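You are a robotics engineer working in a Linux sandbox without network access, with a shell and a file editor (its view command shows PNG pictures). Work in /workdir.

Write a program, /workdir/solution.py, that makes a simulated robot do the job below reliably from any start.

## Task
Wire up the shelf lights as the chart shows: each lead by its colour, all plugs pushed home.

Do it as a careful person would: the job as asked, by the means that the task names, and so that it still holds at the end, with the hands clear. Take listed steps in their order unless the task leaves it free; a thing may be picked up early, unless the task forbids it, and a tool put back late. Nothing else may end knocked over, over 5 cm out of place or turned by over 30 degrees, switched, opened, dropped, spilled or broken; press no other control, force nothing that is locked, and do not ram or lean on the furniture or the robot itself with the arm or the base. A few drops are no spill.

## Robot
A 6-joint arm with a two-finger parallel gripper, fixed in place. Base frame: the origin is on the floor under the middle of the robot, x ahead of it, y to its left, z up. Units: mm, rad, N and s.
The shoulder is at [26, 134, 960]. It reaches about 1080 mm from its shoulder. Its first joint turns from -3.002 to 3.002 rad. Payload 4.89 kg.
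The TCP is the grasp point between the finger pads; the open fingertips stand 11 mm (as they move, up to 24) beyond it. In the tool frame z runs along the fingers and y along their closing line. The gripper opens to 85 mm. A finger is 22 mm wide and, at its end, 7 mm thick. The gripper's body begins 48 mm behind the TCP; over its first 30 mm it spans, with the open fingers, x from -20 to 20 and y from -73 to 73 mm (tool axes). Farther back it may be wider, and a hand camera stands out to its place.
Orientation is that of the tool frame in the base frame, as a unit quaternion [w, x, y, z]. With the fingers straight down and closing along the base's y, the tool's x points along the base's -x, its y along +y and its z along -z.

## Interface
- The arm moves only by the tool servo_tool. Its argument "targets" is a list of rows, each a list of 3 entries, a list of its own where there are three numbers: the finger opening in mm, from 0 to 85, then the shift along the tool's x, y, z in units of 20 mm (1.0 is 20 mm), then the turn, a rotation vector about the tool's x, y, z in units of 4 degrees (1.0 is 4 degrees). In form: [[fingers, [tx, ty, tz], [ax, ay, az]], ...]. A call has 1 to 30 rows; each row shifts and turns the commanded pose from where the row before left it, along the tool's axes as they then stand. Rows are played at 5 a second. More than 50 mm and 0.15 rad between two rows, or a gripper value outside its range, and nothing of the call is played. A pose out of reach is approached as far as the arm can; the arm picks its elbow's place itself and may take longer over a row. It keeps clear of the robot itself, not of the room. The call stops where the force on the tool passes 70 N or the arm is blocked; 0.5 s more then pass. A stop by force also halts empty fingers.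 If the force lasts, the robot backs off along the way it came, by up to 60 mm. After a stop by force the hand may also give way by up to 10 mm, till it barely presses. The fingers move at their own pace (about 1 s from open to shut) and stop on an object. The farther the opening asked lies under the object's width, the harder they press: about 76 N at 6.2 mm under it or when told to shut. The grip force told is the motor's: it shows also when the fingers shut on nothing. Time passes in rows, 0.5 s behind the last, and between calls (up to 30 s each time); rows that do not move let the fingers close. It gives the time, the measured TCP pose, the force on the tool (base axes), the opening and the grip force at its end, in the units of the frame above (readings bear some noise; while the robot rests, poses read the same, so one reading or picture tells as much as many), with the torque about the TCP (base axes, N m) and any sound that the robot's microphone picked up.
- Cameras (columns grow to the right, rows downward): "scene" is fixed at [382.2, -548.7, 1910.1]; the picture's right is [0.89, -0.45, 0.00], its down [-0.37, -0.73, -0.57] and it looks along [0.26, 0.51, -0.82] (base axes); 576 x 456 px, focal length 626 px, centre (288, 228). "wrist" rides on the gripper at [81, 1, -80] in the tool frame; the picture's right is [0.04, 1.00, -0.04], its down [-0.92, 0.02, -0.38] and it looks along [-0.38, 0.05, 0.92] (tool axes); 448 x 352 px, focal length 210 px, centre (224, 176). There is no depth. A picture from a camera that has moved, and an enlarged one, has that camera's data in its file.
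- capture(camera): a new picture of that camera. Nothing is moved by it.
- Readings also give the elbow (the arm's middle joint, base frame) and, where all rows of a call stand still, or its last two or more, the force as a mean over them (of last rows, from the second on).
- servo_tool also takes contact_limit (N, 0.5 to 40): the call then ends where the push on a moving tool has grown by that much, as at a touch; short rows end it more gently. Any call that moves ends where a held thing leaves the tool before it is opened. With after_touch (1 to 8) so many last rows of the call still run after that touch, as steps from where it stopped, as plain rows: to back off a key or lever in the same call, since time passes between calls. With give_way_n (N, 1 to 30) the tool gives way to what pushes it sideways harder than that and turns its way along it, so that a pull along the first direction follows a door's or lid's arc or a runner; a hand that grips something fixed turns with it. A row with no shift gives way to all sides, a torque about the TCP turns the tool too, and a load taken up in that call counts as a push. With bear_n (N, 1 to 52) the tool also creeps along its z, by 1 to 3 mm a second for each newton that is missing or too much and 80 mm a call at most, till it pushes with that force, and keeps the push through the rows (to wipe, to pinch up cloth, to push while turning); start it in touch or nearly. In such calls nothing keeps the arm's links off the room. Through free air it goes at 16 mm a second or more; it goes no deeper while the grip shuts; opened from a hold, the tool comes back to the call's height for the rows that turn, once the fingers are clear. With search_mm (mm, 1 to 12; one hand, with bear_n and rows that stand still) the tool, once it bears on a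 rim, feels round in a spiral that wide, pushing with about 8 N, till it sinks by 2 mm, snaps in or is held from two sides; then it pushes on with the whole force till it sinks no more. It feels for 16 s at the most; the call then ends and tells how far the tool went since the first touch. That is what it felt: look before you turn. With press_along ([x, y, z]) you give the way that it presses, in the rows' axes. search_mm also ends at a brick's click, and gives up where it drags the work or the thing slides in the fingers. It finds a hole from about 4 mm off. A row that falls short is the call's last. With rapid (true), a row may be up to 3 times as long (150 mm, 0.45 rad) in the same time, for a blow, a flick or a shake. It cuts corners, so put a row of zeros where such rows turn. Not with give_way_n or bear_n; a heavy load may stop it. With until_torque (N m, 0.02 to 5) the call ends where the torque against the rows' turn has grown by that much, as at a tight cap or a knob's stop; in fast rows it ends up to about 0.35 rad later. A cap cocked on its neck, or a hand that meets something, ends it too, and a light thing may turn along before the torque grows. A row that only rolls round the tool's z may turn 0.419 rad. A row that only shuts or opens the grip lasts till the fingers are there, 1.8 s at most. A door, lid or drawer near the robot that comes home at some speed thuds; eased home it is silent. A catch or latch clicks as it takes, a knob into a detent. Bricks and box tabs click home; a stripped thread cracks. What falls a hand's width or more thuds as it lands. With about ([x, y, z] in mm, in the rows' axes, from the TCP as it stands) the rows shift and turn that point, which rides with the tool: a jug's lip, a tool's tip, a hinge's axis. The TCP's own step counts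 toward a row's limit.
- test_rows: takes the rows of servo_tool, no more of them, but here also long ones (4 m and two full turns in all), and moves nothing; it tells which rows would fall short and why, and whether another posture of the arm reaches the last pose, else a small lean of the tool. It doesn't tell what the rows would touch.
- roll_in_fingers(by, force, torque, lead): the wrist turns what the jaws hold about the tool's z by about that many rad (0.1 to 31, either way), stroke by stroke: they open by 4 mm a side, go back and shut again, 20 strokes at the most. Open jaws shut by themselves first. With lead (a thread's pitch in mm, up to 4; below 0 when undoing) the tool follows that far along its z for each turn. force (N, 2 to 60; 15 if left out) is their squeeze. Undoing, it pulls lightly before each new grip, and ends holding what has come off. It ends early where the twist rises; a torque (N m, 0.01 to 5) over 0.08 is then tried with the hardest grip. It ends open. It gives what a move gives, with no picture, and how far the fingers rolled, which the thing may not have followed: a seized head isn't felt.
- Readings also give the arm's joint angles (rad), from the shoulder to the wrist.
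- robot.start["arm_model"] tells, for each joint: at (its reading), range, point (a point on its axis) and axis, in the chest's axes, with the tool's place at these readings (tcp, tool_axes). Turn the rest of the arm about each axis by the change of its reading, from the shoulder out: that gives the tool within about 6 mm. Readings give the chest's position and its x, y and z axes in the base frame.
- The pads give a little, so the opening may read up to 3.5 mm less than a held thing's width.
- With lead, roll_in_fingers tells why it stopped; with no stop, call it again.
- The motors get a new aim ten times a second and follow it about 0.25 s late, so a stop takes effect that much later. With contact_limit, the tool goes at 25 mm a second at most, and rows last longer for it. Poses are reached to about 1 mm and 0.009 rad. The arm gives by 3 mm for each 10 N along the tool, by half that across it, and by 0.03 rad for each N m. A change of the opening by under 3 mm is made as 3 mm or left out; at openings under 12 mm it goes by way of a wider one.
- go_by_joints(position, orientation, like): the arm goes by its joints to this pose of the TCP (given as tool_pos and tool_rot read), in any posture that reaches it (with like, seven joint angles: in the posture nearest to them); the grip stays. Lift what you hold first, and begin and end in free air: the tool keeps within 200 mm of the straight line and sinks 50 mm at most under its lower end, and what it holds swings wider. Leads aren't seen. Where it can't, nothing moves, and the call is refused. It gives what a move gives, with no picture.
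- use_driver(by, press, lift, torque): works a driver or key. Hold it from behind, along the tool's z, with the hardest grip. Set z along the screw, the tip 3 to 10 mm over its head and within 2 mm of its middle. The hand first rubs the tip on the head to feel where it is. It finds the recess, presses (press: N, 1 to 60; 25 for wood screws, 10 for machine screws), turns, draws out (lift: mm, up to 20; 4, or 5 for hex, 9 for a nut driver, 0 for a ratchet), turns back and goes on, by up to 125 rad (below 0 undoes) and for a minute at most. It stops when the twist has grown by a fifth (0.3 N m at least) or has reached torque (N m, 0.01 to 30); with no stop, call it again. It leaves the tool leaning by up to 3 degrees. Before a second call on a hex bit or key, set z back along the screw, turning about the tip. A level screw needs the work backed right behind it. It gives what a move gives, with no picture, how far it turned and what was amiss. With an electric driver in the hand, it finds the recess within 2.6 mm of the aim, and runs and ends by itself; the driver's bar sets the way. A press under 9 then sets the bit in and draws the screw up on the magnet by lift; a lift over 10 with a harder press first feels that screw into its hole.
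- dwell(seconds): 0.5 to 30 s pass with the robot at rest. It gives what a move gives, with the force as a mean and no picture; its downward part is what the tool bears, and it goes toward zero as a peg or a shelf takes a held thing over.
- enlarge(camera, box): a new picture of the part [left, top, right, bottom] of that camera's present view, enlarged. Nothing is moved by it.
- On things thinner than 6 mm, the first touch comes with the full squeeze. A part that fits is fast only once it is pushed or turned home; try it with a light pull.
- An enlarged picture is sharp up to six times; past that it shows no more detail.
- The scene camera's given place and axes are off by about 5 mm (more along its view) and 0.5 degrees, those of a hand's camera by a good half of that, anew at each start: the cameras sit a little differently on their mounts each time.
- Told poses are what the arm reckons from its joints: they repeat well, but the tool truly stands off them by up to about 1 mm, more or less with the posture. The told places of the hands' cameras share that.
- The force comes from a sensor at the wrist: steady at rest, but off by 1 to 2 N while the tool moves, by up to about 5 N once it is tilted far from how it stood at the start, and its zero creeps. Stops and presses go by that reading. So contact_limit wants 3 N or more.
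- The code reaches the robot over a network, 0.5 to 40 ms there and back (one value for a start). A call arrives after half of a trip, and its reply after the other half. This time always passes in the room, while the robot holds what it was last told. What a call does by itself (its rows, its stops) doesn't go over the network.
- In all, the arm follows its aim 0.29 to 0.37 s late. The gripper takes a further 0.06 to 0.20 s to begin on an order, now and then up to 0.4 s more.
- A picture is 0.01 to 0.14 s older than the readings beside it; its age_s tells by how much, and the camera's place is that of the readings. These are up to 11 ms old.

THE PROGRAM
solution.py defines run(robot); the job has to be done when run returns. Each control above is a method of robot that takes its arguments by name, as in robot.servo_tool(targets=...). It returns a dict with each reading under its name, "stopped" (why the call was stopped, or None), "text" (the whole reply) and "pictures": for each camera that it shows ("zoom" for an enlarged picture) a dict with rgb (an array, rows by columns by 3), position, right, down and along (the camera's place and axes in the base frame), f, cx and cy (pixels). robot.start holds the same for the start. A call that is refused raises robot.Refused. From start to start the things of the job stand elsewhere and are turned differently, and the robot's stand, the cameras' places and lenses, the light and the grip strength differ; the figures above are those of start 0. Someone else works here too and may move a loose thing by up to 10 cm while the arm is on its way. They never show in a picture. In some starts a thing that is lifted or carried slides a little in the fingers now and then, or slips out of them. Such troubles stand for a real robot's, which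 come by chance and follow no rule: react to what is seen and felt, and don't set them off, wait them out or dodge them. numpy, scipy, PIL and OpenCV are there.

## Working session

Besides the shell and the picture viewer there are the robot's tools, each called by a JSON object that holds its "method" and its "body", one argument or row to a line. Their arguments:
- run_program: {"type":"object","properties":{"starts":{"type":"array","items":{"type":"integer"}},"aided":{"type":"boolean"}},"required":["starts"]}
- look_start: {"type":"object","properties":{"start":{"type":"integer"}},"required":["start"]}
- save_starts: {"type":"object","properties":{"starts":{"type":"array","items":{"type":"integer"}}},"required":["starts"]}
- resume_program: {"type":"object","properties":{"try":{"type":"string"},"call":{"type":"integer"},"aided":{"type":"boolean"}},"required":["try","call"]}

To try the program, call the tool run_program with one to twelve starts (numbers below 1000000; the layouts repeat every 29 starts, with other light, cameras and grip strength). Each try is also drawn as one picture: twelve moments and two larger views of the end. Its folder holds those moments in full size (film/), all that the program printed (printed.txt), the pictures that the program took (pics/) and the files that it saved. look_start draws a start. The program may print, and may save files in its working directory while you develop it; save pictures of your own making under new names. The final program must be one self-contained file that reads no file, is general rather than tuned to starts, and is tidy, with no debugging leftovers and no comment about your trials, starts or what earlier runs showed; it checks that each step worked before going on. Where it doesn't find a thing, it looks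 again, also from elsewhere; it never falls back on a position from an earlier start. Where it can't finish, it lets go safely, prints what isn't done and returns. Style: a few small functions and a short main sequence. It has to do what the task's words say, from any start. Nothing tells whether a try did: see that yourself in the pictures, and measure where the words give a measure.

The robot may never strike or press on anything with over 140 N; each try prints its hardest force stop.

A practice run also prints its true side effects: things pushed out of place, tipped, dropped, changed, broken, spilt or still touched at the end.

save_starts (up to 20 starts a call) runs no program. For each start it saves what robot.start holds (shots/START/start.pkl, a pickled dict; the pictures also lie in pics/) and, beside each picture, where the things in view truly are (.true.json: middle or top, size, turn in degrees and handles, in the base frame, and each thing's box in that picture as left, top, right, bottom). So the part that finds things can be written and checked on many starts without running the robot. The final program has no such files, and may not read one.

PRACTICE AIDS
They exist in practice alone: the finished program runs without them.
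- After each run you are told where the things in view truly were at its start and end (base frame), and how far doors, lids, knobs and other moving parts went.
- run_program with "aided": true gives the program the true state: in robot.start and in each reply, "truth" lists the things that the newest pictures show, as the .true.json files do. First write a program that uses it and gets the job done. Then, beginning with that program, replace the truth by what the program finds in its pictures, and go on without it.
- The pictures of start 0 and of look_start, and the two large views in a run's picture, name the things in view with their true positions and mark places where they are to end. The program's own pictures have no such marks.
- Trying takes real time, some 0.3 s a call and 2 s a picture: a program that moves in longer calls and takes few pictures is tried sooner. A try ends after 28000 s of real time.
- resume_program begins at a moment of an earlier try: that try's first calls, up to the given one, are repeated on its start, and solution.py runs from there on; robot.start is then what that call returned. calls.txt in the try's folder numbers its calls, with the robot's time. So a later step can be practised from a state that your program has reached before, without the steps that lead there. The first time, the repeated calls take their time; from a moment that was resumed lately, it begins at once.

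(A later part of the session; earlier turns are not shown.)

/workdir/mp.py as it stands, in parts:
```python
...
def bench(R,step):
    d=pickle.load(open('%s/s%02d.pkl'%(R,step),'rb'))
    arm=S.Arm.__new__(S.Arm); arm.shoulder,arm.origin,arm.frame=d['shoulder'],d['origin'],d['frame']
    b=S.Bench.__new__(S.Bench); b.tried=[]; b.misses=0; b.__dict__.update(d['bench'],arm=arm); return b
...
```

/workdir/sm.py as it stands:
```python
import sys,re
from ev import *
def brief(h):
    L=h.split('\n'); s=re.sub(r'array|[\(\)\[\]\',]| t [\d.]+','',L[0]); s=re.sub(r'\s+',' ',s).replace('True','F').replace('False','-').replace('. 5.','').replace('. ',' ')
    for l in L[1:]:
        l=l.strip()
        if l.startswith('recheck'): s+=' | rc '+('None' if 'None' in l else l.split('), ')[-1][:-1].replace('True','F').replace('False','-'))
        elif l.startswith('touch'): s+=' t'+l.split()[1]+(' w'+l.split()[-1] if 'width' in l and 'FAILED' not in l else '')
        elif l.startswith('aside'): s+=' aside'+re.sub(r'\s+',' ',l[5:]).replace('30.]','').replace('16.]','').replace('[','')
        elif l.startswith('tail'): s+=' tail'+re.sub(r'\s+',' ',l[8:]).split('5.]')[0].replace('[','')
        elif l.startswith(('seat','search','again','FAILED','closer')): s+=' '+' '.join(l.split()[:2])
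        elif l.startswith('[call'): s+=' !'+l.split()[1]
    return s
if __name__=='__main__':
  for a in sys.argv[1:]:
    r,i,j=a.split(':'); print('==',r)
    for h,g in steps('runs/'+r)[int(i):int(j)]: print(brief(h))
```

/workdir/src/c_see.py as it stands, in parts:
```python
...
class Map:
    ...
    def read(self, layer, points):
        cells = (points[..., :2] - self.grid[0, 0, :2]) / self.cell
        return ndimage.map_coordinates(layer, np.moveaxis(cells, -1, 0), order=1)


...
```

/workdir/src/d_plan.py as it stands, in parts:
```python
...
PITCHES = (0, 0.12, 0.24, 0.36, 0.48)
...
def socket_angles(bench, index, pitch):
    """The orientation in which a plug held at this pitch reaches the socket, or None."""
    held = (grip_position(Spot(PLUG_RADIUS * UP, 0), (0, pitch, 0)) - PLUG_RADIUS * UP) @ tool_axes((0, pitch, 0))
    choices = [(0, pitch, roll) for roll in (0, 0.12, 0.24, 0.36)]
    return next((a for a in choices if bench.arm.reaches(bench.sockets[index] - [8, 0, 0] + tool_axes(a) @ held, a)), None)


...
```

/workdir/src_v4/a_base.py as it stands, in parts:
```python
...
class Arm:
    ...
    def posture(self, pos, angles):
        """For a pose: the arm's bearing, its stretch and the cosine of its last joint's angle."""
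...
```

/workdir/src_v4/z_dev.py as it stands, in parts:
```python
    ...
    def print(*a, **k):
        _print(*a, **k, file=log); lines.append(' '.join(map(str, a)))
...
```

{"method": "run_program", "body": {
  "starts": [14,15,18,21,22,23,24,25,26,27,28,0]
}}

```text
start 14: the program ran to its end; ended at 902 s after 485 calls; force stops 0; side effects: none; picture: runs/032_start14/film.png
truly, at the start (base frame, mm): black lead middle [586.0, 28.0, 753.0]; black plug middle [508.0, 142.0, 756.0], turned -143.0 degrees; black plug middle [636.0, -102.0, 756.0], turned 26.0 degrees; red lead middle [621.0, 87.0, 753.0]; red plug middle [643.0, 215.0, 756.0], turned 139.0 degrees; red plug middle [675.0, -36.0, 756.0], turned 24.0 degrees; yellow lead middle [599.0, 488.0, 752.0]; yellow plug middle [555.0, 663.0, 756.0], turned -164.0 degrees; yellow plug middle [613.0, 313.0, 756.0], turned -22.0 degrees; green lead middle [563.0, 388.0, 752.0]; green plug middle [549.0, 579.0, 756.0], turned -150.0 degrees; green plug middle [574.0, 205.0, 756.0], turned 24.0 degrees; blue lead middle [530.0, 482.0, 753.0]; blue plug middle [476.0, 697.0, 756.0], turned 19.0 degrees; blue plug middle [590.0, 268.0, 756.0], turned -103.0 degrees
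truly, at the end (base frame, mm): black lead middle [520.0, 616.0, 777.0]; black plug middle [588.0, 675.0, 785.0], turned 2.0 degrees; black plug middle [601.0, 589.0, 786.0], turned 63.0 degrees; red lead middle [546.0, 476.0, 774.0]; red plug middle [608.0, 544.0, 785.0], turned 71.0 degrees; red plug middle [624.0, 456.0, 785.0], turned -108.0 degrees; yellow lead middle [564.0, 297.0, 767.0]; yellow plug middle [631.0, 407.0, 785.0], turned 92.0 degrees; yellow plug middle [663.0, 211.0, 785.0], turned 118.0 degrees; green lead middle [583.0, 223.0, 773.0]; green plug middle [638.0, 364.0, 785.0], turned 89.0 degrees; green plug middle [679.0, 112.0, 785.0], turned 102.0 degrees; blue lead middle [587.0, 154.0, 767.0]; blue plug middle [645.0, 321.0, 785.0], turned -80.0 degrees; wiring chart middle [900.0, 410.0, 880.0], turned -92.0 degrees
All ten plugs are home. failed steps 0 aside 5

start 15: the program ran to its end; ended at 1055 s after 566 calls; force stops 0; side effects: none; picture: runs/032_start15/film.png
truly, at the start (base frame, mm): black lead middle [582.0, 3.0, 733.0]; black plug middle [609.0, 138.0, 736.0], turned -21.0 degrees; black plug middle [618.0, -126.0, 736.0], turned -152.0 degrees; red lead middle [707.0, 25.0, 733.0]; red plug middle [740.0, 146.0, 736.0], turned -175.0 degrees; red plug middle [597.0, -36.0, 736.0], turned -94.0 degrees; yellow lead middle [830.0, 490.0, 733.0]; yellow plug middle [873.0, 665.0, 736.0], turned 155.0 degrees; yellow plug middle [807.0, 312.0, 736.0], turned -10.0 degrees; green lead middle [705.0, 247.0, 733.0]; green plug middle [710.0, 448.0, 736.0], turned -2.0 degrees; green plug middle [695.0, 45.0, 736.0], turned 176.0 degrees; blue lead middle [779.0, 439.0, 733.0]; blue plug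 middle [842.0, 651.0, 736.0], turned -11.0 degrees; blue plug middle [722.0, 225.0, 736.0], turned 151.0 degrees
truly, at the end (base frame, mm): black lead middle [793.0, 540.0, 756.0]; black plug middle [877.0, 569.0, 765.0], turned 76.0 degrees; black plug middle [858.0, 483.0, 765.0], turned -106.0 degrees; red lead middle [776.0, 430.0, 755.0]; red plug middle [847.0, 439.0, 764.0], turned -39.0 degrees; red plug middle [827.0, 351.0, 765.0], turned 147.0 degrees; yellow lead middle [728.0, 220.0, 776.0]; yellow plug middle [771.0, 111.0, 765.0], turned 59.0 degrees; yellow plug middle [816.0, 304.0, 766.0], turned -81.0 degrees; green lead middle [697.0, 156.0, 746.0]; green plug middle [807.0, 262.0, 765.0], turned -78.0 degrees; green plug middle [750.0, 13.0, 765.0], turned 86.0 degrees; blue lead middle [682.0, 88.0, 748.0]; blue plug middle [797.0, 220.0, 765.0], turned -101.0 degrees; blue plug middle [727.0, -84.0, 765.0], turned 84.0 degrees; wiring chart middle [1071.0, 163.0, 861.0], turned -88.0 degrees
All ten plugs are home. failed steps 0 aside 6

start 18: the program ran to its end; ended at 1127 s after 583 calls; force stops 0; side effects: none; picture: runs/032_start18/film.png
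truly, at the start (base frame, mm): black lead middle [585.0, 125.0, 747.0]; black plug middle [528.0, 251.0, 751.0], turned -140.0 degrees; black plug middle [612.0, -10.0, 751.0], turned -8.0 degrees; red lead middle [664.0, 158.0, 747.0]; red plug middle [605.0, 273.0, 750.0], turned -122.0 degrees; red plug middle [668.0, 19.0, 750.0], turned 1.0 degrees; yellow lead middle [634.0, 633.0, 747.0]; yellow plug middle [674.0, 800.0, 750.0], turned -25.0 degrees; yellow plug middle [631.0, 467.0, 750.0], turned 178.0 degrees; green lead middle [594.0, 515.0, 748.0]; green plug middle [589.0, 715.0, 750.0], turned 173.0 degrees; green plug middle [606.0, 314.0, 750.0], turned 7.0 degrees; blue lead middle [583.0, 626.0, 749.0]; blue plug middle [536.0, 836.0, 751.0], turned -148.0 degrees; blue plug middle [588.0, 420.0, 751.0], turned -23.0 degrees
truly, at the end (base frame, mm): black lead middle [627.0, 702.0, 769.0]; black plug middle [702.0, 750.0, 779.0], turned 89.0 degrees; black plug middle [702.0, 662.0, 779.0], turned 100.0 degrees; red lead middle [625.0, 570.0, 770.0]; red plug middle [700.0, 618.0, 779.0], turned 42.0 degrees; red plug middle [701.0, 526.0, 780.0], turned -84.0 degrees; yellow lead middle [617.0, 378.0, 763.0]; yellow plug middle [700.0, 478.0, 780.0], turned -96.0 degrees; yellow plug middle [699.0, 280.0, 779.0], turned -111.0 degrees; green lead middle [623.0, 294.0, 762.0]; green plug middle [700.0, 435.0, 780.0], turned -94.0 degrees; green plug middle [697.0, 180.0, 779.0], turned 90.0 degrees; blue lead middle [622.0, 233.0, 760.0]; blue plug middle [699.0, 393.0, 779.0], turned 64.0 degrees; blue plug middle [697.0, 80.0, 779.0], turned 90.0 degrees; wiring chart middle [924.0, 291.0, 875.0], turned -88.0 degrees
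All ten plugs are home. failed steps 4 aside 7

start 21: the program ran to its end; ended at 932 s after 487 calls; force stops 0; side effects: none; picture: runs/032_start21/film.png
truly, at the start (base frame, mm): black lead middle [626.0, -108.0, 753.0]; black plug middle [599.0, 17.0, 756.0], turned 168.0 degrees; black plug middle [554.0, -205.0, 756.0], turned -63.0 degrees; red lead middle [697.0, -55.0, 754.0]; red plug middle [765.0, 65.0, 756.0], turned 154.0 degrees; red plug middle [694.0, -178.0, 756.0], turned 29.0 degrees; yellow lead middle [761.0, 380.0, 753.0]; yellow plug middle [784.0, 559.0, 756.0], turned 174.0 degrees; yellow plug middle [721.0, 203.0, 756.0], turned -9.0 degrees; green lead middle [741.0, 139.0, 753.0]; green plug middle [799.0, 312.0, 756.0], turned -165.0 degrees; green plug middle [642.0, -29.0, 757.0], turned -39.0 degrees; blue lead middle [726.0, 426.0, 753.0]; blue plug middle [776.0, 613.0, 756.0], turned -53.0 degrees; blue plug middle [648.0, 265.0, 756.0], turned 108.0 degrees
truly, at the end (base frame, mm): black lead middle [770.0, 455.0, 776.0]; black plug middle [854.0, 487.0, 785.0], turned 76.0 degrees; black plug middle [835.0, 401.0, 785.0], turned 65.0 degrees; red lead middle [744.0, 309.0, 781.0]; red plug middle [826.0, 357.0, 785.0], turned 23.0 degrees; red plug middle [806.0, 268.0, 785.0], turned -100.0 degrees; yellow lead middle [692.0, 143.0, 769.0]; yellow plug middle [796.0, 222.0, 785.0], turned -106.0 degrees; yellow plug middle [753.0, 28.0, 785.0], turned 108.0 degrees; green lead middle [686.0, 82.0, 764.0]; green plug middle [787.0, 180.0, 785.0], turned 79.0 degrees; green plug middle [732.0, -70.0, 785.0], turned 80.0 degrees; blue lead middle [665.0, 3.0, 766.0]; blue plug middle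 [777.0, 138.0, 785.0], turned -94.0 degrees; blue plug middle [710.0, -167.0, 785.0], turned -108.0 degrees
All ten plugs are home. failed steps 1 aside 4

start 22: the program ran to its end; ended at 994 s after 525 calls; force stops 0; side effects: none; picture: runs/032_start22/film.png
truly, at the start (base frame, mm): black lead middle [734.0, 13.0, 748.0]; black plug middle [720.0, 137.0, 751.0], turned -140.0 degrees; black plug middle [671.0, -110.0, 751.0], turned -30.0 degrees; red lead middle [660.0, 112.0, 748.0]; red plug middle [676.0, 253.0, 751.0], turned 159.0 degrees; red plug middle [641.0, -28.0, 751.0], turned -3.0 degrees; yellow lead middle [678.0, 613.0, 748.0]; yellow plug middle [584.0, 735.0, 751.0], turned -109.0 degrees; yellow plug middle [674.0, 440.0, 751.0], turned -7.0 degrees; green lead middle [624.0, 331.0, 748.0]; green plug middle [617.0, 518.0, 751.0], turned -27.0 degrees; green plug middle [612.0, 149.0, 751.0], turned -30.0 degrees; blue lead middle [552.0, 615.0, 747.0]; blue plug middle [534.0, 836.0, 751.0], turned 9.0 degrees; blue plug middle [575.0, 394.0, 751.0], turned 177.0 degrees
truly, at the end (base frame, mm): black lead middle [616.0, 664.0, 773.0]; black plug middle [687.0, 719.0, 780.0], turned 95.0 degrees; black plug middle [695.0, 632.0, 782.0], turned 76.0 degrees; red lead middle [639.0, 512.0, 779.0]; red plug middle [700.0, 587.0, 781.0], turned 93.0 degrees; red plug middle [708.0, 498.0, 780.0], turned -87.0 degrees; yellow lead middle [639.0, 341.0, 764.0]; yellow plug middle [713.0, 449.0, 780.0], turned -45.0 degrees; yellow plug middle [733.0, 251.0, 781.0], turned 92.0 degrees; green lead middle [647.0, 272.0, 761.0]; green plug middle [718.0, 406.0, 781.0], turned -77.0 degrees; green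 plug middle [743.0, 152.0, 780.0], turned 118.0 degrees; blue lead middle [655.0, 197.0, 763.0]; blue plug middle [722.0, 362.0, 781.0], turned 73.0 degrees; blue plug middle [753.0, 52.0, 781.0], turned 109.0 degrees
All ten plugs are home. failed steps 2 aside 4

start 23: the program ran to its end; ended at 910 s after 483 calls; force stops 0; side effects: none; picture: runs/032_start23/film.png
truly, at the start (base frame, mm): black lead middle [515.0, 86.0, 746.0]; black plug middle [499.0, 226.0, 750.0], turned 172.0 degrees; black plug middle [519.0, -55.0, 750.0], turned 0.0 degrees; red lead middle [594.0, 40.0, 746.0]; red plug middle [595.0, 178.0, 750.0], turned -162.0 degrees; red plug middle [619.0, -93.0, 750.0], turned 33.0 degrees; yellow lead middle [656.0, 443.0, 746.0]; yellow plug middle [666.0, 616.0, 750.0], turned -16.0 degrees; yellow plug middle [676.0, 267.0, 750.0], turned -179.0 degrees; green lead middle [615.0, 385.0, 746.0]; green plug middle [594.0, 586.0, 750.0], turned 14.0 degrees; green plug middle [638.0, 185.0, 750.0], turned 91.0 degrees; blue lead middle [561.0, 550.0, 746.0]; blue plug middle [637.0, 754.0, 750.0], turned -34.0 degrees; blue plug middle [536.0, 334.0, 750.0], turned -167.0 degrees
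truly, at the end (base frame, mm): black lead middle [622.0, 654.0, 769.0]; black plug middle [701.0, 699.0, 779.0], turned 84.0 degrees; black plug middle [695.0, 612.0, 779.0], turned 124.0 degrees; red lead middle [613.0, 527.0, 768.0]; red plug middle [692.0, 566.0, 779.0], turned 47.0 degrees; red plug middle [686.0, 478.0, 779.0], turned -94.0 degrees; yellow lead middle [593.0, 330.0, 765.0]; yellow plug middle [682.0, 428.0, 779.0], turned -99.0 degrees; yellow plug middle [669.0, 230.0, 779.0], turned -101.0 degrees; green lead middle [588.0, 266.0, 760.0]; green plug middle [680.0, 384.0, 779.0], turned -110.0 degrees; green plug middle [663.0, 130.0, 779.0], turned 92.0 degrees; blue lead middle [583.0, 194.0, 760.0]; blue plug middle [677.0, 340.0, 779.0], turned -93.0 degrees; blue plug middle [656.0, 31.0, 779.0], turned -135.0 degrees; wiring chart middle [956.0, 332.0, 884.0], turned -85.0 degrees
All ten plugs are home. failed steps 0 aside 2

start 24: the program ran to its end; ended at 1068 s after 574 calls; force stops 0; side effects: none; picture: runs/032_start24/film.png
truly, at the start (base frame, mm): black lead middle [485.0, 193.0, 747.0]; black plug middle [449.0, 325.0, 750.0], turned -172.0 degrees; black plug middle [485.0, 58.0, 750.0], turned -4.0 degrees; red lead middle [557.0, 287.0, 747.0]; red plug middle [563.0, 428.0, 750.0], turned 141.0 degrees; red plug middle [558.0, 147.0, 750.0], turned 6.0 degrees; yellow lead middle [488.0, 695.0, 750.0]; yellow plug middle [451.0, 865.0, 750.0], turned 22.0 degrees; yellow plug middle [452.0, 524.0, 750.0], turned 158.0 degrees; green lead middle [494.0, 524.0, 747.0]; green plug middle [420.0, 711.0, 750.0], turned -168.0 degrees; green plug middle [584.0, 346.0, 751.0], turned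 -41.0 degrees; blue lead middle [495.0, 662.0, 747.0]; blue plug middle [482.0, 882.0, 750.0], turned 8.0 degrees; blue plug middle [510.0, 442.0, 750.0], turned -115.0 degrees
truly, at the end (base frame, mm): black lead middle [443.0, 755.0, 770.0]; black plug middle [507.0, 815.0, 778.0], turned 97.0 degrees; black plug middle [524.0, 727.0, 778.0], turned -77.0 degrees; red lead middle [473.0, 609.0, 776.0]; red plug middle [533.0, 685.0, 778.0], turned -78.0 degrees; red plug middle [550.0, 592.0, 778.0], turned -76.0 degrees; yellow lead middle [496.0, 432.0, 763.0]; yellow plug middle [560.0, 547.0, 778.0], turned -77.0 degrees; yellow plug middle [597.0, 353.0, 778.0], turned 118.0 degrees; green lead middle [513.0, 364.0, 759.0]; green plug middle [567.0, 506.0, 778.0], turned 17.0 degrees; green plug middle [616.0, 254.0, 778.0], turned 110.0 degrees; blue lead middle [525.0, 297.0, 761.0]; blue plug middle [575.0, 466.0, 778.0], turned -72.0 degrees; blue plug middle [635.0, 157.0, 778.0], turned -124.0 degrees; wiring chart middle [843.0, 549.0, 879.0], turned -71.0 degrees
All ten plugs are home. failed steps 2 aside 8

start 25: the program ran to its end; ended at 827 s after 460 calls; force stops 0; side effects: none; picture: runs/032_start25/film.png
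truly, at the start (base frame, mm): black lead middle [538.0, 163.0, 752.0]; black plug middle [530.0, 300.0, 755.0], turned -167.0 degrees; black plug middle [507.0, 27.0, 755.0], turned -11.0 degrees; red lead middle [599.0, 139.0, 752.0]; red plug middle [624.0, 278.0, 755.0], turned -8.0 degrees; red plug middle [582.0, 0.0, 755.0], turned 178.0 degrees; yellow lead middle [581.0, 575.0, 752.0]; yellow plug middle [620.0, 745.0, 755.0], turned -18.0 degrees; yellow plug middle [601.0, 401.0, 755.0], turned 150.0 degrees; green lead middle [657.0, 345.0, 752.0]; green plug middle [650.0, 545.0, 755.0], turned 10.0 degrees; green plug middle [663.0, 144.0, 755.0], turned 173.0 degrees; blue lead middle [537.0, 631.0, 752.0]; blue plug middle [523.0, 851.0, 755.0], turned 2.0 degrees; blue plug middle [553.0, 411.0, 755.0], turned -175.0 degrees
truly, at the end (base frame, mm): black lead middle [608.0, 717.0, 774.0]; black plug middle [684.0, 763.0, 784.0], turned 89.0 degrees; black plug middle [683.0, 674.0, 784.0], turned -92.0 degrees; red lead middle [607.0, 580.0, 774.0]; red plug middle [683.0, 630.0, 784.0], turned -49.0 degrees; red plug middle [682.0, 538.0, 784.0], turned -90.0 degrees; yellow lead middle [597.0, 393.0, 769.0]; yellow plug middle [682.0, 490.0, 784.0], turned 94.0 degrees; yellow plug middle [680.0, 292.0, 784.0], turned 92.0 degrees; green lead middle [598.0, 324.0, 766.0]; green plug middle [682.0, 448.0, 784.0], turned 93.0 degrees; green plug middle [680.0, 192.0, 784.0], turned -152.0 degrees; blue lead middle [599.0, 248.0, 767.0]; blue plug middle [681.0, 406.0, 784.0], turned -74.0 degrees; blue plug middle [680.0, 92.0, 784.0], turned -109.0 degrees
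All ten plugs are home. failed steps 0 aside 3

start 26: the program ran to its end; ended at 1146 s after 624 calls; force stops 0; side effects: none; picture: runs/032_start26/film.png
truly, at the start (base frame, mm): black lead middle [617.0, -99.0, 748.0]; black plug middle [651.0, 36.0, 751.0], turned -10.0 degrees; black plug middle [588.0, -234.0, 751.0], turned 176.0 degrees; red lead middle [687.0, -67.0, 748.0]; red plug middle [705.0, 67.0, 751.0], turned 157.0 degrees; red plug middle [702.0, -200.0, 751.0], turned -8.0 degrees; yellow lead middle [857.0, 353.0, 747.0]; yellow plug middle [831.0, 522.0, 751.0], turned 35.0 degrees; yellow plug middle [809.0, 184.0, 751.0], turned 158.0 degrees; green lead middle [719.0, 194.0, 747.0]; green plug middle [768.0, 388.0, 751.0], turned -4.0 degrees; green plug middle [669.0, 0.0, 751.0], turned 156.0 degrees; blue lead middle [720.0, 292.0, 747.0]; blue plug middle [741.0, 511.0, 751.0], turned 2.0 degrees; blue plug middle [680.0, 76.0, 751.0], turned 11.0 degrees
truly, at the end (base frame, mm): black lead middle [817.0, 444.0, 771.0]; black plug middle [894.0, 462.0, 778.0], turned -64.0 degrees; black plug middle [875.0, 374.0, 779.0], turned -95.0 degrees; red lead middle [790.0, 277.0, 772.0]; red plug middle [866.0, 331.0, 779.0], turned -117.0 degrees; red plug middle [845.0, 240.0, 779.0], turned -174.0 degrees; yellow lead middle [733.0, 117.0, 763.0]; yellow plug middle [836.0, 195.0, 779.0], turned -94.0 degrees; yellow plug middle [793.0, 2.0, 779.0], turned -129.0 degrees; green lead middle [719.0, 49.0, 762.0]; green plug middle [827.0, 154.0, 779.0], turned -94.0 degrees; green plug middle [771.0, -96.0, 779.0], turned 134.0 degrees; blue lead middle [705.0, -23.0, 761.0]; blue plug middle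 [818.0, 114.0, 779.0], turned -101.0 degrees; blue plug middle [749.0, -194.0, 779.0], turned 108.0 degrees; wiring chart middle [1088.0, 163.0, 885.0], turned -110.0 degrees
All ten plugs are home. failed steps 3 aside 8

start 27: the program ran to its end; ended at 919 s after 499 calls; force stops 0; side effects: none; picture: runs/032_start27/film.png
truly, at the start (base frame, mm): black lead middle [586.0, -97.0, 739.0]; black plug middle [590.0, 35.0, 742.0], turned 151.0 degrees; black plug middle [639.0, -223.0, 742.0], turned 36.0 degrees; red lead middle [750.0, -89.0, 739.0]; red plug middle [702.0, 36.0, 742.0], turned -147.0 degrees; red plug middle [719.0, -216.0, 742.0], turned -40.0 degrees; yellow lead middle [789.0, 329.0, 739.0]; yellow plug middle [717.0, 479.0, 742.0], turned -137.0 degrees; yellow plug middle [759.0, 162.0, 742.0], turned -24.0 degrees; green lead middle [675.0, 89.0, 739.0]; green plug middle [715.0, 286.0, 742.0], turned -2.0 degrees; green plug middle [634.0, -107.0, 742.0], turned 157.0 degrees; blue lead middle [676.0, 402.0, 739.0]; blue plug middle [731.0, 614.0, 742.0], turned -26.0 degrees; blue plug middle [616.0, 193.0, 742.0], turned 160.0 degrees
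truly, at the end (base frame, mm): black lead middle [757.0, 484.0, 762.0]; black plug middle [836.0, 521.0, 771.0], turned 82.0 degrees; black plug middle [825.0, 432.0, 771.0], turned -84.0 degrees; red lead middle [745.0, 327.0, 763.0]; red plug middle [819.0, 388.0, 771.0], turned 91.0 degrees; red plug middle [808.0, 296.0, 770.0], turned -169.0 degrees; yellow lead middle [707.0, 162.0, 754.0]; yellow plug middle [802.0, 250.0, 771.0], turned 83.0 degrees; yellow plug middle [778.0, 53.0, 771.0], turned 107.0 degrees; green lead middle [698.0, 93.0, 757.0]; green plug middle [797.0, 208.0, 771.0], turned -92.0 degrees; green plug middle [765.0, -46.0, 771.0], turned -103.0 degrees; blue lead middle [692.0, 22.0, 752.0]; blue plug middle [792.0, 167.0, 771.0], turned 80.0 degrees; blue plug middle [753.0, -145.0, 771.0], turned -106.0 degrees
All ten plugs are home. failed steps 3 aside 3

start 28: the program ran to its end; ended at 891 s after 477 calls; force stops 0; side effects: none; picture: runs/032_start28/film.png
truly, at the start (base frame, mm): black lead middle [603.0, -46.0, 749.0]; black plug middle [656.0, 83.0, 752.0], turned 154.0 degrees; black plug middle [572.0, -180.0, 752.0], turned 4.0 degrees; red lead middle [593.0, 85.0, 749.0]; red plug middle [659.0, 198.0, 752.0], turned 122.0 degrees; red plug middle [581.0, -53.0, 752.0], turned 3.0 degrees; yellow lead middle [608.0, 457.0, 748.0]; yellow plug middle [660.0, 621.0, 752.0], turned 138.0 degrees; yellow plug middle [653.0, 295.0, 752.0], turned 67.0 degrees; green lead middle [562.0, 228.0, 750.0]; green plug middle [531.0, 416.0, 752.0], turned -1.0 degrees; green plug middle [523.0, 68.0, 752.0], turned -96.0 degrees; blue lead middle [578.0, 433.0, 748.0]; blue plug middle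 [610.0, 645.0, 752.0], turned 180.0 degrees; blue plug middle [526.0, 227.0, 752.0], turned -75.0 degrees; wiring chart middle [935.0, 250.0, 883.0], turned -86.0 degrees
truly, at the end (base frame, mm): black lead middle [620.0, 592.0, 774.0]; black plug middle [698.0, 632.0, 781.0], turned 107.0 degrees; black plug middle [692.0, 544.0, 782.0], turned -73.0 degrees; red lead middle [611.0, 456.0, 771.0]; red plug middle [689.0, 500.0, 780.0], turned 30.0 degrees; red plug middle [683.0, 409.0, 781.0], turned -105.0 degrees; yellow lead middle [589.0, 266.0, 765.0]; yellow plug middle [679.0, 361.0, 781.0], turned 24.0 degrees; yellow plug middle [667.0, 163.0, 781.0], turned -139.0 degrees; green lead middle [585.0, 197.0, 764.0]; green plug middle [677.0, 317.0, 782.0], turned -141.0 degrees; green plug middle [660.0, 63.0, 781.0], turned 137.0 degrees; blue lead middle [584.0, 126.0, 761.0]; blue plug middle [675.0, 275.0, 781.0], turned -100.0 degrees; blue plug middle [654.0, -37.0, 781.0], turned 80.0 degrees; wiring chart middle [935.0, 250.0, 883.0], turned -86.0 degrees
All ten plugs are home. failed steps 0 aside 4

start 0: the program ran to its end; ended at 2193 s after 1094 calls; force stops 0; side effects: none; picture: runs/032_start0/film.png
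truly, at the start (base frame, mm): black lead middle [644.0, -44.0, 747.0]; black plug middle [663.0, 95.0, 750.0], turned 166.0 degrees; black plug middle [614.0, -181.0, 750.0], turned -11.0 degrees; red lead middle [735.0, -2.0, 749.0]; red plug middle [794.0, 123.0, 751.0], turned -108.0 degrees; red plug middle [733.0, -137.0, 750.0], turned -167.0 degrees; yellow lead middle [781.0, 397.0, 747.0]; yellow plug middle [773.0, 572.0, 750.0], turned -163.0 degrees; yellow plug middle [759.0, 218.0, 750.0], turned 133.0 degrees; green lead middle [707.0, 178.0, 747.0]; green plug middle [711.0, 366.0, 750.0], turned 163.0 degrees; green plug middle [783.0, 0.0, 750.0], turned 28.0 degrees; blue lead middle [694.0, 491.0, 747.0]; blue plug middle [659.0, 708.0, 750.0], turned 7.0 degrees; blue plug middle [677.0, 290.0, 751.0], turned 135.0 degrees
truly, at the end (base frame, mm): black lead middle [755.0, 536.0, 768.0]; black plug middle [833.0, 573.0, 779.0], turned 87.0 degrees; black plug middle [826.0, 485.0, 779.0], turned -95.0 degrees; red lead middle [775.0, 367.0, 792.0]; red plug middle [823.0, 441.0, 779.0], turned 85.0 degrees; red plug middle [816.0, 349.0, 779.0], turned -110.0 degrees; yellow lead middle [721.0, 208.0, 764.0]; yellow plug middle [813.0, 302.0, 779.0], turned -90.0 degrees; yellow plug middle [798.0, 104.0, 779.0], turned 135.0 degrees; green lead middle [718.0, 142.0, 760.0]; green plug middle [809.0, 259.0, 779.0], turned 86.0 degrees; green plug middle [791.0, 4.0, 779.0], turned 116.0 degrees; blue lead middle [714.0, 62.0, 762.0]; blue plug middle [784.0, -95.0, 779.0], turned -62.0 degrees; blue plug middle [807.0, 217.0, 779.0], turned -105.0 degrees; wiring chart middle [1062.0, 144.0, 878.0], turned -85.0 degrees
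All ten plugs are home. failed steps 10 aside 18
```

```bash
cd /workdir && rm -rf src_v4 && cp -r src src_v4 && python3 sm.py 032_start0:0:60
```

```text
== 032_start0
0 red -45 177 1.04 48 - -2.0 | rc 1.0, - t0.2 w1.3 aside -105. 80.  1.03
1 black -149 182 1.49 0 F 0.0 | rc 0.81, F t0.2 w12.5 tail -60. 897.  !109 !110 !111 !112 !114 !115 !116 search snap FAILED insert !122
2 black -62 669 1.16 0 F 0.8 | rc 0.89, F t11.6
3 black -82 625 1.19 48 - 1.0 | rc 0.98, - t0.2 w0.8 aside -85. 560.  1.59 closer [-85.
4 black -87 611 1.57 0 F 0.0 | rc 0.84, F t0.3 w12.5 tail -60. 897.  !178 !179 !180 !181 !183 !184 !185 search snap FAILED insert !191
5 black -90 604 1.31 72 - 1.0 | rc 0.91, - t0.2 w0.8 aside -95. 540.  1.53 closer [-86.
6 black -94 568 1.38 42 - 1.0 | rc 0.95, - t0.1 w2.1 aside -105. 530.  1.28
7 black -95 574 1.27 0 F 0.0 | rc 0.81, F t0.2 w12.5 tail -60. 897.  !253 !254 !255 !256 !258 !259 !260 search snap FAILED insert !266
8 black -92 548 1.6 126 - 1.0 | rc 1.0, - t0.3 w2.9 aside -85. 440.  1.64
9 black -92 523 1.49 54 - 1.0 | rc 0.98, - t0.2 w2.3 aside -115. 480.  1.05
10 black -89 526 1.01 0 F 0.0 | rc 0.96, F t0.4 w12.5 tail -60. 897.  !326 !327 !328 !329 !331 !332 !333 search snap FAILED insert !339
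11 black -94 502 1.37 174 - 1.0 | rc 1.0, - t0.4 w2.9 aside -125. 360.  1.35
12 black -122 357 1.37 180 - 1.0 | rc 0.95, - t0.0 w1.3 aside -75. 160.  1.79 closer [-15.
13 black -112 333 1.63 0 F 0.0 | rc 0.85, F t0.0 w12.5 tail -60. 897.  !401 !402 !403 !404 !406 !407 !408 search snap FAILED insert !414
14 black -79 484 1.7 192 - 1.0 | rc 0.96, - t0.1 w2.9 aside -65. 330.  1.66
15 black -89 466 1.57 54 - 1.0 | rc 0.99, - t0.3 w2.3 aside -95. 420.  1.45
16 black -92 472 1.45 0 F 0.0 | rc 0.83, F t0.2 w12.5 tail -60. 897.  !474 !475 !476 !477 !479 !480 !481 search snap FAILED insert !487 closer [-75.
17 black -69 457 1.9 222 - 1.0 | rc 1.0, - t0.1 w1.3 aside -65. 280.  1.6 closer [-65.
18 black -70 497 1.52 0 F 0.0 | rc 0.81, F t0.3 w12.7 tail -60. 897.  !531 !532 !533 !534 !536 !537 !538 search snap FAILED insert !544 closer [-71.
19 black -74 510 1.59 168 - 1.0 | rc 0.95, - t0.1 w1.6 aside -75. 370.  1.55
20 black -85 441 1.73 96 - 1.0 | rc 0.99, - t0.0 w1.3 aside -65. 360.  1.81
21 black -69 455 1.53 0 F 0.7 | rc 0.77, F t3.6 w12.5 aside -85. 460.  1.55
22 black -86 457 1.61 0 F 2.4 | rc 0.83, F t0.0 w12.5 tail -60. 897.  !626 !627 !628 !629 !631 !632 !633 search snap FAILED insert !639 closer [-68.
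23 black -67 671 1.14 0 F 1.3 | rc 0.79, F t0.2 w12.5 tail -60. 897.  seat 0
24 black -50 458 5.3 0 F 1.9 | rc 0.96, F t3.9 w12.7 aside -95. 460.  5.27
25 black -119 553 4.63 96 - 1.0 | rc 0.93, - t0.2 w2.1 aside -135. 640.  -1.43 !709
26 black -117 510 5.09 0 F 0.3 | rc 0.92, F t0.4 w12.7 seat 1
27 red -84 123 1.02 0 F 0.2 | rc 1.0, F t0.3 w12.5 tail -77. 317.  seat 2
28 red -97 319 4.98 0 F 0.2 | rc 0.99, F t0.1 w12.5 seat 3
29 blue -200 806 1.79 0 F 0.1 | rc 0.89, F t0.1 w12.5 tail -164. 358.  !824 seat 9
30 blue -167 354 1.21 0 F 0.1 | rc 0.99, F t0.4 w12.5 seat 6
31 green -46 127 5.02 54 - 1.0 | rc 1.0, - t0.2 w2.9 aside -95. 210.  -1.03
32 green -66 160 5.25 0 F 0.0 | rc 1.0, F t0.0 w12.5 tail  -75. -246.  seat 8
33 green -125 441 1.68 0 F 0.4 | rc 0.99, F t-0.1 w12.5 seat 5
34 yellow -85 379 4.44 0 F 0.1 | rc 0.99, F t0.3 w12.5 tail -113. -93.  seat 7
35 yellow -95 485 1.25 0 F 0.2 | rc 0.97, F t0.1 w12.7 !990 FAILED carry !993
36 yellow -109 398 0.82 42 - 1.0 | rc 1.0, - t0.1 w2.1 aside -135. 360.  0.95
37 yellow -115 391 0.87 0 F 0.2 | rc 0.99, F t0.1 w12.5 seat 4 seat 0 again 0 seat 1 seat 2 seat 3 seat 4 seat 5 seat 6 seat 7 seat 8 seat 9
```

```bash
cd /workdir && awk '/^1 t /,/^2 t /' runs/032_start0/log.txt | cut -c1-330; awk '/^23 t /,/^24 t /' runs/032_start0/log.txt | cut -c1-300; head -4 runs/032_start0/log.txt; tail -32 runs/032_start0/log.txt | cut -c1-200; ls runs/032_start0 | grep -e before.png -e failed.png | head -20 | tr '\n' ' '
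```

```text
1 t 110.4 ('black', array([-149.,  182.,    5.]), 1.49, 0, True, 0.0)
   recheck (array([-149.5,  183.4,    6.2]), array([1.5, 0. , 0. ]), 0.81, True)
   touch 0.2 off [-0.4  0.3  0.3] width 12.5
   tail aim [-60. 897.   5.] 38.0 end 685.8651704823955
   [call 109 t 153  ['out of reach, approached as far as the arm can: row 4 (row 4: joint 3 at its end (1 is at the shoulder); short by 9.0 mm and 0.0 rad)'] F [0.4, -0.9, -0.6] w 12.5]
   [call 110 t 154  ['out of reach, approached as far as the arm can: row 2 (row 2: joint 3 at its end (1 is at the shoulder); short by 2.0 mm and 0.105 rad)'] F [0.2, -0.7, 0.0] w 12.5]
   [call 111 t 154  ['out of reach, approached as far as the arm can: row 1 (row 1: joint 3 at its end (1 is at the shoulder); short by 3.0 mm and 0.052 rad)'] F [0.3, -0.4, 0.0] w 12.5]
   [call 112 t 156  ['out of reach, approached as far as the arm can: row 2 (row 2: joint 3 at its end (1 is at the shoulder); short by 5.0 mm and 0.105 rad)'] F [0.2, -0.8, 0.0] w 12.5]
   [call 114 t 157  ['out of reach, approached as far as the arm can: row 6 (row 6: joint 3 at its end (1 is at the shoulder); short by 3.0 mm and 0.0 rad)'] F [-0.3, -0.2, -0.4] w 12.5]
   [call 115 t 159  ['out of reach, approached as far as the arm can: row 6 (row 6: joint 3 at its end (1 is at the shoulder); short by 3.0 mm and 0.0 rad)'] F [-0.2, 0.1, -0.5] w 12.5]
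   push snap False 46.8 [-0.2  0.1 -0.5] 12.5
   [call 116 t 172  ['out of reach, approached as far as the arm can: row 2, 3 (row 2: joint 3 at its end (1 is at the shoulder); short by 0.0 mm and 0.0 rad)'] F [-0.6, -0.8, 0.3] w 12.5]
   search snap False 43.8 [-0.5 -0.8  0.3] 12.5 None
   FAILED insert
   [call 122 t 186  ['out of reach, approached as far as the arm can: row 8 (row 8: joint 3 at its end (1 is at the shoulder); short by 12.0 mm and 0.0 rad)'] F [0.8, -0.8, -0.3] w 20.8]
2 t 196.3 ('black', array([-62., 669.,   5.]), 1.16, 0, True, 0.8)
23 t 1295.7 ('black', array([-67., 671.,   5.]), 1.14, 0, True, 1.3)
   recheck (array([-69.3, 673.4,   6.2]), array([1.2, 0.2, 0. ]), 0.79, True)
   touch 0.2 off [0.3 0.1 0.2] width 12.5
   tail aim [-60. 897.   5.] 38.0 end 685.8651704823955
   push snap False 0.1 [-16.3  -5.9   1.9] 12.5
      press True -3.7 [-11.5  -5.1   1.2] 12.5 0.23
   seat 0 [-2.2  0.   0. ] 0.04 0.85
24 t 1349.2 ('black', array([-50., 458.,   5.]), 5.3, 0, True, 1.9)

BA [-0.8 -0.3  2.5 -1.3 -1.5  2.6] [3 3 4 7 4 4 4 3 3 3] 0 0.055801235783622435 [5.  4.9 0.5]
table -0.1 edge -210.0
0 t 70.2 ('red', array([-45., 177.,   5.]), 1.04, 48, False, -2.0)
   touch 0.1 off [-0.4  0.4  0.1] width 12.7
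   [call 990 t 2019 stopped in row 11: the force on the tool changed by as much as was asked; the commanded pose now lies on the r [] F [-0.2, 0.0, -1.1] w 12.7]
   FAILED carry
   [call 993 t 2026 stopped in row 5: the force on the tool changed by as much as was asked; the commanded pose now lies on the ro [] F [1.8, 1.8, -2.9] w 20.0]
36 t 2045.9 ('yellow', array([-109.,  398.,    5.]), 0.82, 42, False, 1.0)
   recheck (array([-105.6,  401.5,    2.2]), array([0.8, 0. , 0. ]), 1.0, False)
   touch 0.1 off [-0.1 -0.1  0.3] width 2.1
   aside [-135.  360.   16.] 0.95
37 t 2083.0 ('yellow', array([-115.,  391.,    5.]), 0.87, 0, True, 0.2)
   recheck (array([-114.4,  391.6,    6.2]), array([0.9, 0. , 0. ]), 0.99, True)
   touch 0.1 off [ 0.6 -0.7  0.2] width 12.5
   push snap True -0.2 [-7.9  1.  -1.7] 12.5
   seat 4 [-2.3  1.4  0. ] 0.07 0.89
   seat 0 [-3.9  0.   0. ] 0.0 0.85
   again 0 6.0
      press False 7.7 [-9.8 -1.8  0.6] 6.0 -0.0
      press False 7.8 [-19.   -3.8   1.7] 6.0 -0.02
      press False 7.8 [-26.2  -3.5   2.6] 6.0 -0.02
      press False 7.7 [-35.7  -5.7   4.1] 6.0 -0.02
      press False 7.7 [-42.2  -4.6   3.8] 6.0 -0.03
      press False 7.8 [-51.4  -6.5   5.4] 6.0 -0.04
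      press False 7.7 [-53.   -5.8   3.3] 6.0 -0.04
   seat 1 [-1.3  1.1  0. ] 0.06 0.9
   seat 2 [-1.9  1.   0. ] 0.07 0.91
   seat 3 [-2.1  0.8  0. ] 0.1 0.91
   seat 4 [-2.5  1.4  0. ] 0.07 0.89
   seat 5 [-1.3  0.   0. ] 0.05 0.93
   seat 6 [-0.9 -0.2  0. ] 0.03 0.93
   seat 7 [-2.9  1.2  0. ] 0.06 0.9
   seat 8 [-0.7  0.6  0. ] 0.04 0.92
   seat 9 [-0.6  0.5  0. ] 0.01 0.93
All ten plugs are home.
d007_before.png d008_failed.png d017_before.png d018_failed.png d028_before.png d029_failed.png d039_before.png d040_failed.png d050_before.png d051_failed.png d061_before.png d062_failed.png d069_before.png d070_failed.png d083_before.png d084_failed.png d088_before.png d099_before.png d104_before.png d109_before.png 
```

```bash
cd /workdir && cat > t7.py <<'E'
from mp import *
R='runs/032_start0'; b=bench(R,1)
for f in sorted(glob.glob(R+'/d0*_before.pkl')+glob.glob(R+'/d0*_failed.pkl'))[::1]:
    d=pickle.load(open(f,'rb')); print(f[-15:],d['pos'].round(),np.round(d['angles'],2).tolist(),round(b.arm.posture(d['pos'],d['angles'])[1],1))
print([S.socket_angles(b,0,p) for p in S.PITCHES])
for R in sorted(glob.glob('runs/032*')+glob.glob('runs/029*')+glob.glob('runs/027*')):
    b=bench(R,0); print(R[5:],[S.socket_angles(b,0,p) and S.socket_angles(b,0,p)[2] for p in S.PITCHES[:3]],round(b.arm.posture(np.array([-65,686,67.]),(1.45,0,0))[1]),open(R+'/log.txt').read().count('out of reach'),end=' | ')
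E
python3 t7.py
```

```text
d007_before.pkl [-68. 664.  82.] [1.19, 0.01, 0.05] 816.9
d008_failed.pkl [-57. 658.  82.] [1.19, 0.03, 0.05] 817.0
d017_before.pkl [-64. 663.  79.] [1.04, 0.03, 0.09] 816.5
d018_failed.pkl [-56. 659.  78.] [1.04, 0.04, 0.09] 817.3
d028_before.pkl [-64. 660.  84.] [1.04, 0.02, 0.09] 817.2
d029_failed.pkl [-57. 657.  84.] [1.05, 0.03, 0.09] 816.6
d039_before.pkl [-65. 663.  79.] [1.04, 0.02, 0.09] 816.9
d040_failed.pkl [-56. 659.  79.] [1.03, 0.04, 0.09] 816.8
d050_before.pkl [-65. 662.  79.] [1.05, 0.02, 0.09] 817.3
d051_failed.pkl [-57. 659.  79.] [1.05, 0.04, 0.09] 817.3
d061_before.pkl [-67. 663.  82.] [1.14, 0.02, 0.07] 817.5
d062_failed.pkl [-58. 659.  81.] [1.14, 0.03, 0.06] 817.3
d069_before.pkl [-66. 660.  87.] [1.14, 0.01, 0.06] 817.0
d070_failed.pkl [-57. 656.  87.] [1.14, 0.03, 0.06] 817.6
d083_before.pkl [-64. 659.  84.] [1.04, 0.02, 0.09] 817.2
d084_failed.pkl [-56. 655.  83.] [1.04, 0.03, 0.09] 816.9
d088_before.pkl [-40. 669.  55.] [0.0, 0.24, 0.12] 774.4
d099_before.pkl [-43. 582.  55.] [-0.0, 0.36, -0.0] 712.2
[(0, 0, 0.36), (0, 0.12, 0.24), (0, 0.24, 0.12), (0, 0.36, 0), (0, 0.48, 0)]
027_start1 [0.36, 0.24, 0] 819 0 | 027_start10 [0, 0, 0] 725 0 | 027_start3 [0, 0, 0] 765 0 | 027_start6 [None, None, 0.36] 871 0 | 027_start8 [0, 0, 0] 754 0 | 027_start9 [None, None, 0.36] 869 0 | 029_start11 [0.12, 0, 0] 797 0 | 029_start12 [0.12, 0, 0] 802 0 | 029_start13 [0, 0, 0] 697 0 | 029_start14 [0, 0, 0] 728 0 | 029_start15 [None, None, 0.36] 868 0 | 029_start16 [0.12, 0, 0] 787 0 | 029_start17 [None, 0.36, 0.24] 861 1 | 029_start18 [None, 0.36, 0.24] 864 1 | 029_start19 [0, 0, 0] 773 0 | 029_start20 [0.24, 0.12, 0] 805 0 | 029_start6 [None, None, 0.36] 871 0 | 029_start9 [None, None, 0.36] 869 0 | 032_start0 [0.36, 0.24, 0.12] 830 66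 | 032_start14 [0, 0, 0] 728 0 | 032_start15 [None, None, 0.36] 868 0 | 032_start18 [None, 0.36, 0.24] 863 2 | 032_start21 [0.24, 0.12, 0] 803 0 | 032_start22 [0.36, 0.24, 0.12] 824 0 | 032_start23 [0.24, 0.12, 0.12] 826 1 | 032_start24 [0.12, 0.12, 0] 805 0 | 032_start25 [None, 0.36, 0.24] 862 1 | 032_start26 [0.36, 0.24, 0.12] 822 7 | 032_start27 [0.24, 0.12, 0] 801 0 | 032_start28 [0, 0, 0] 773 0 | 
```

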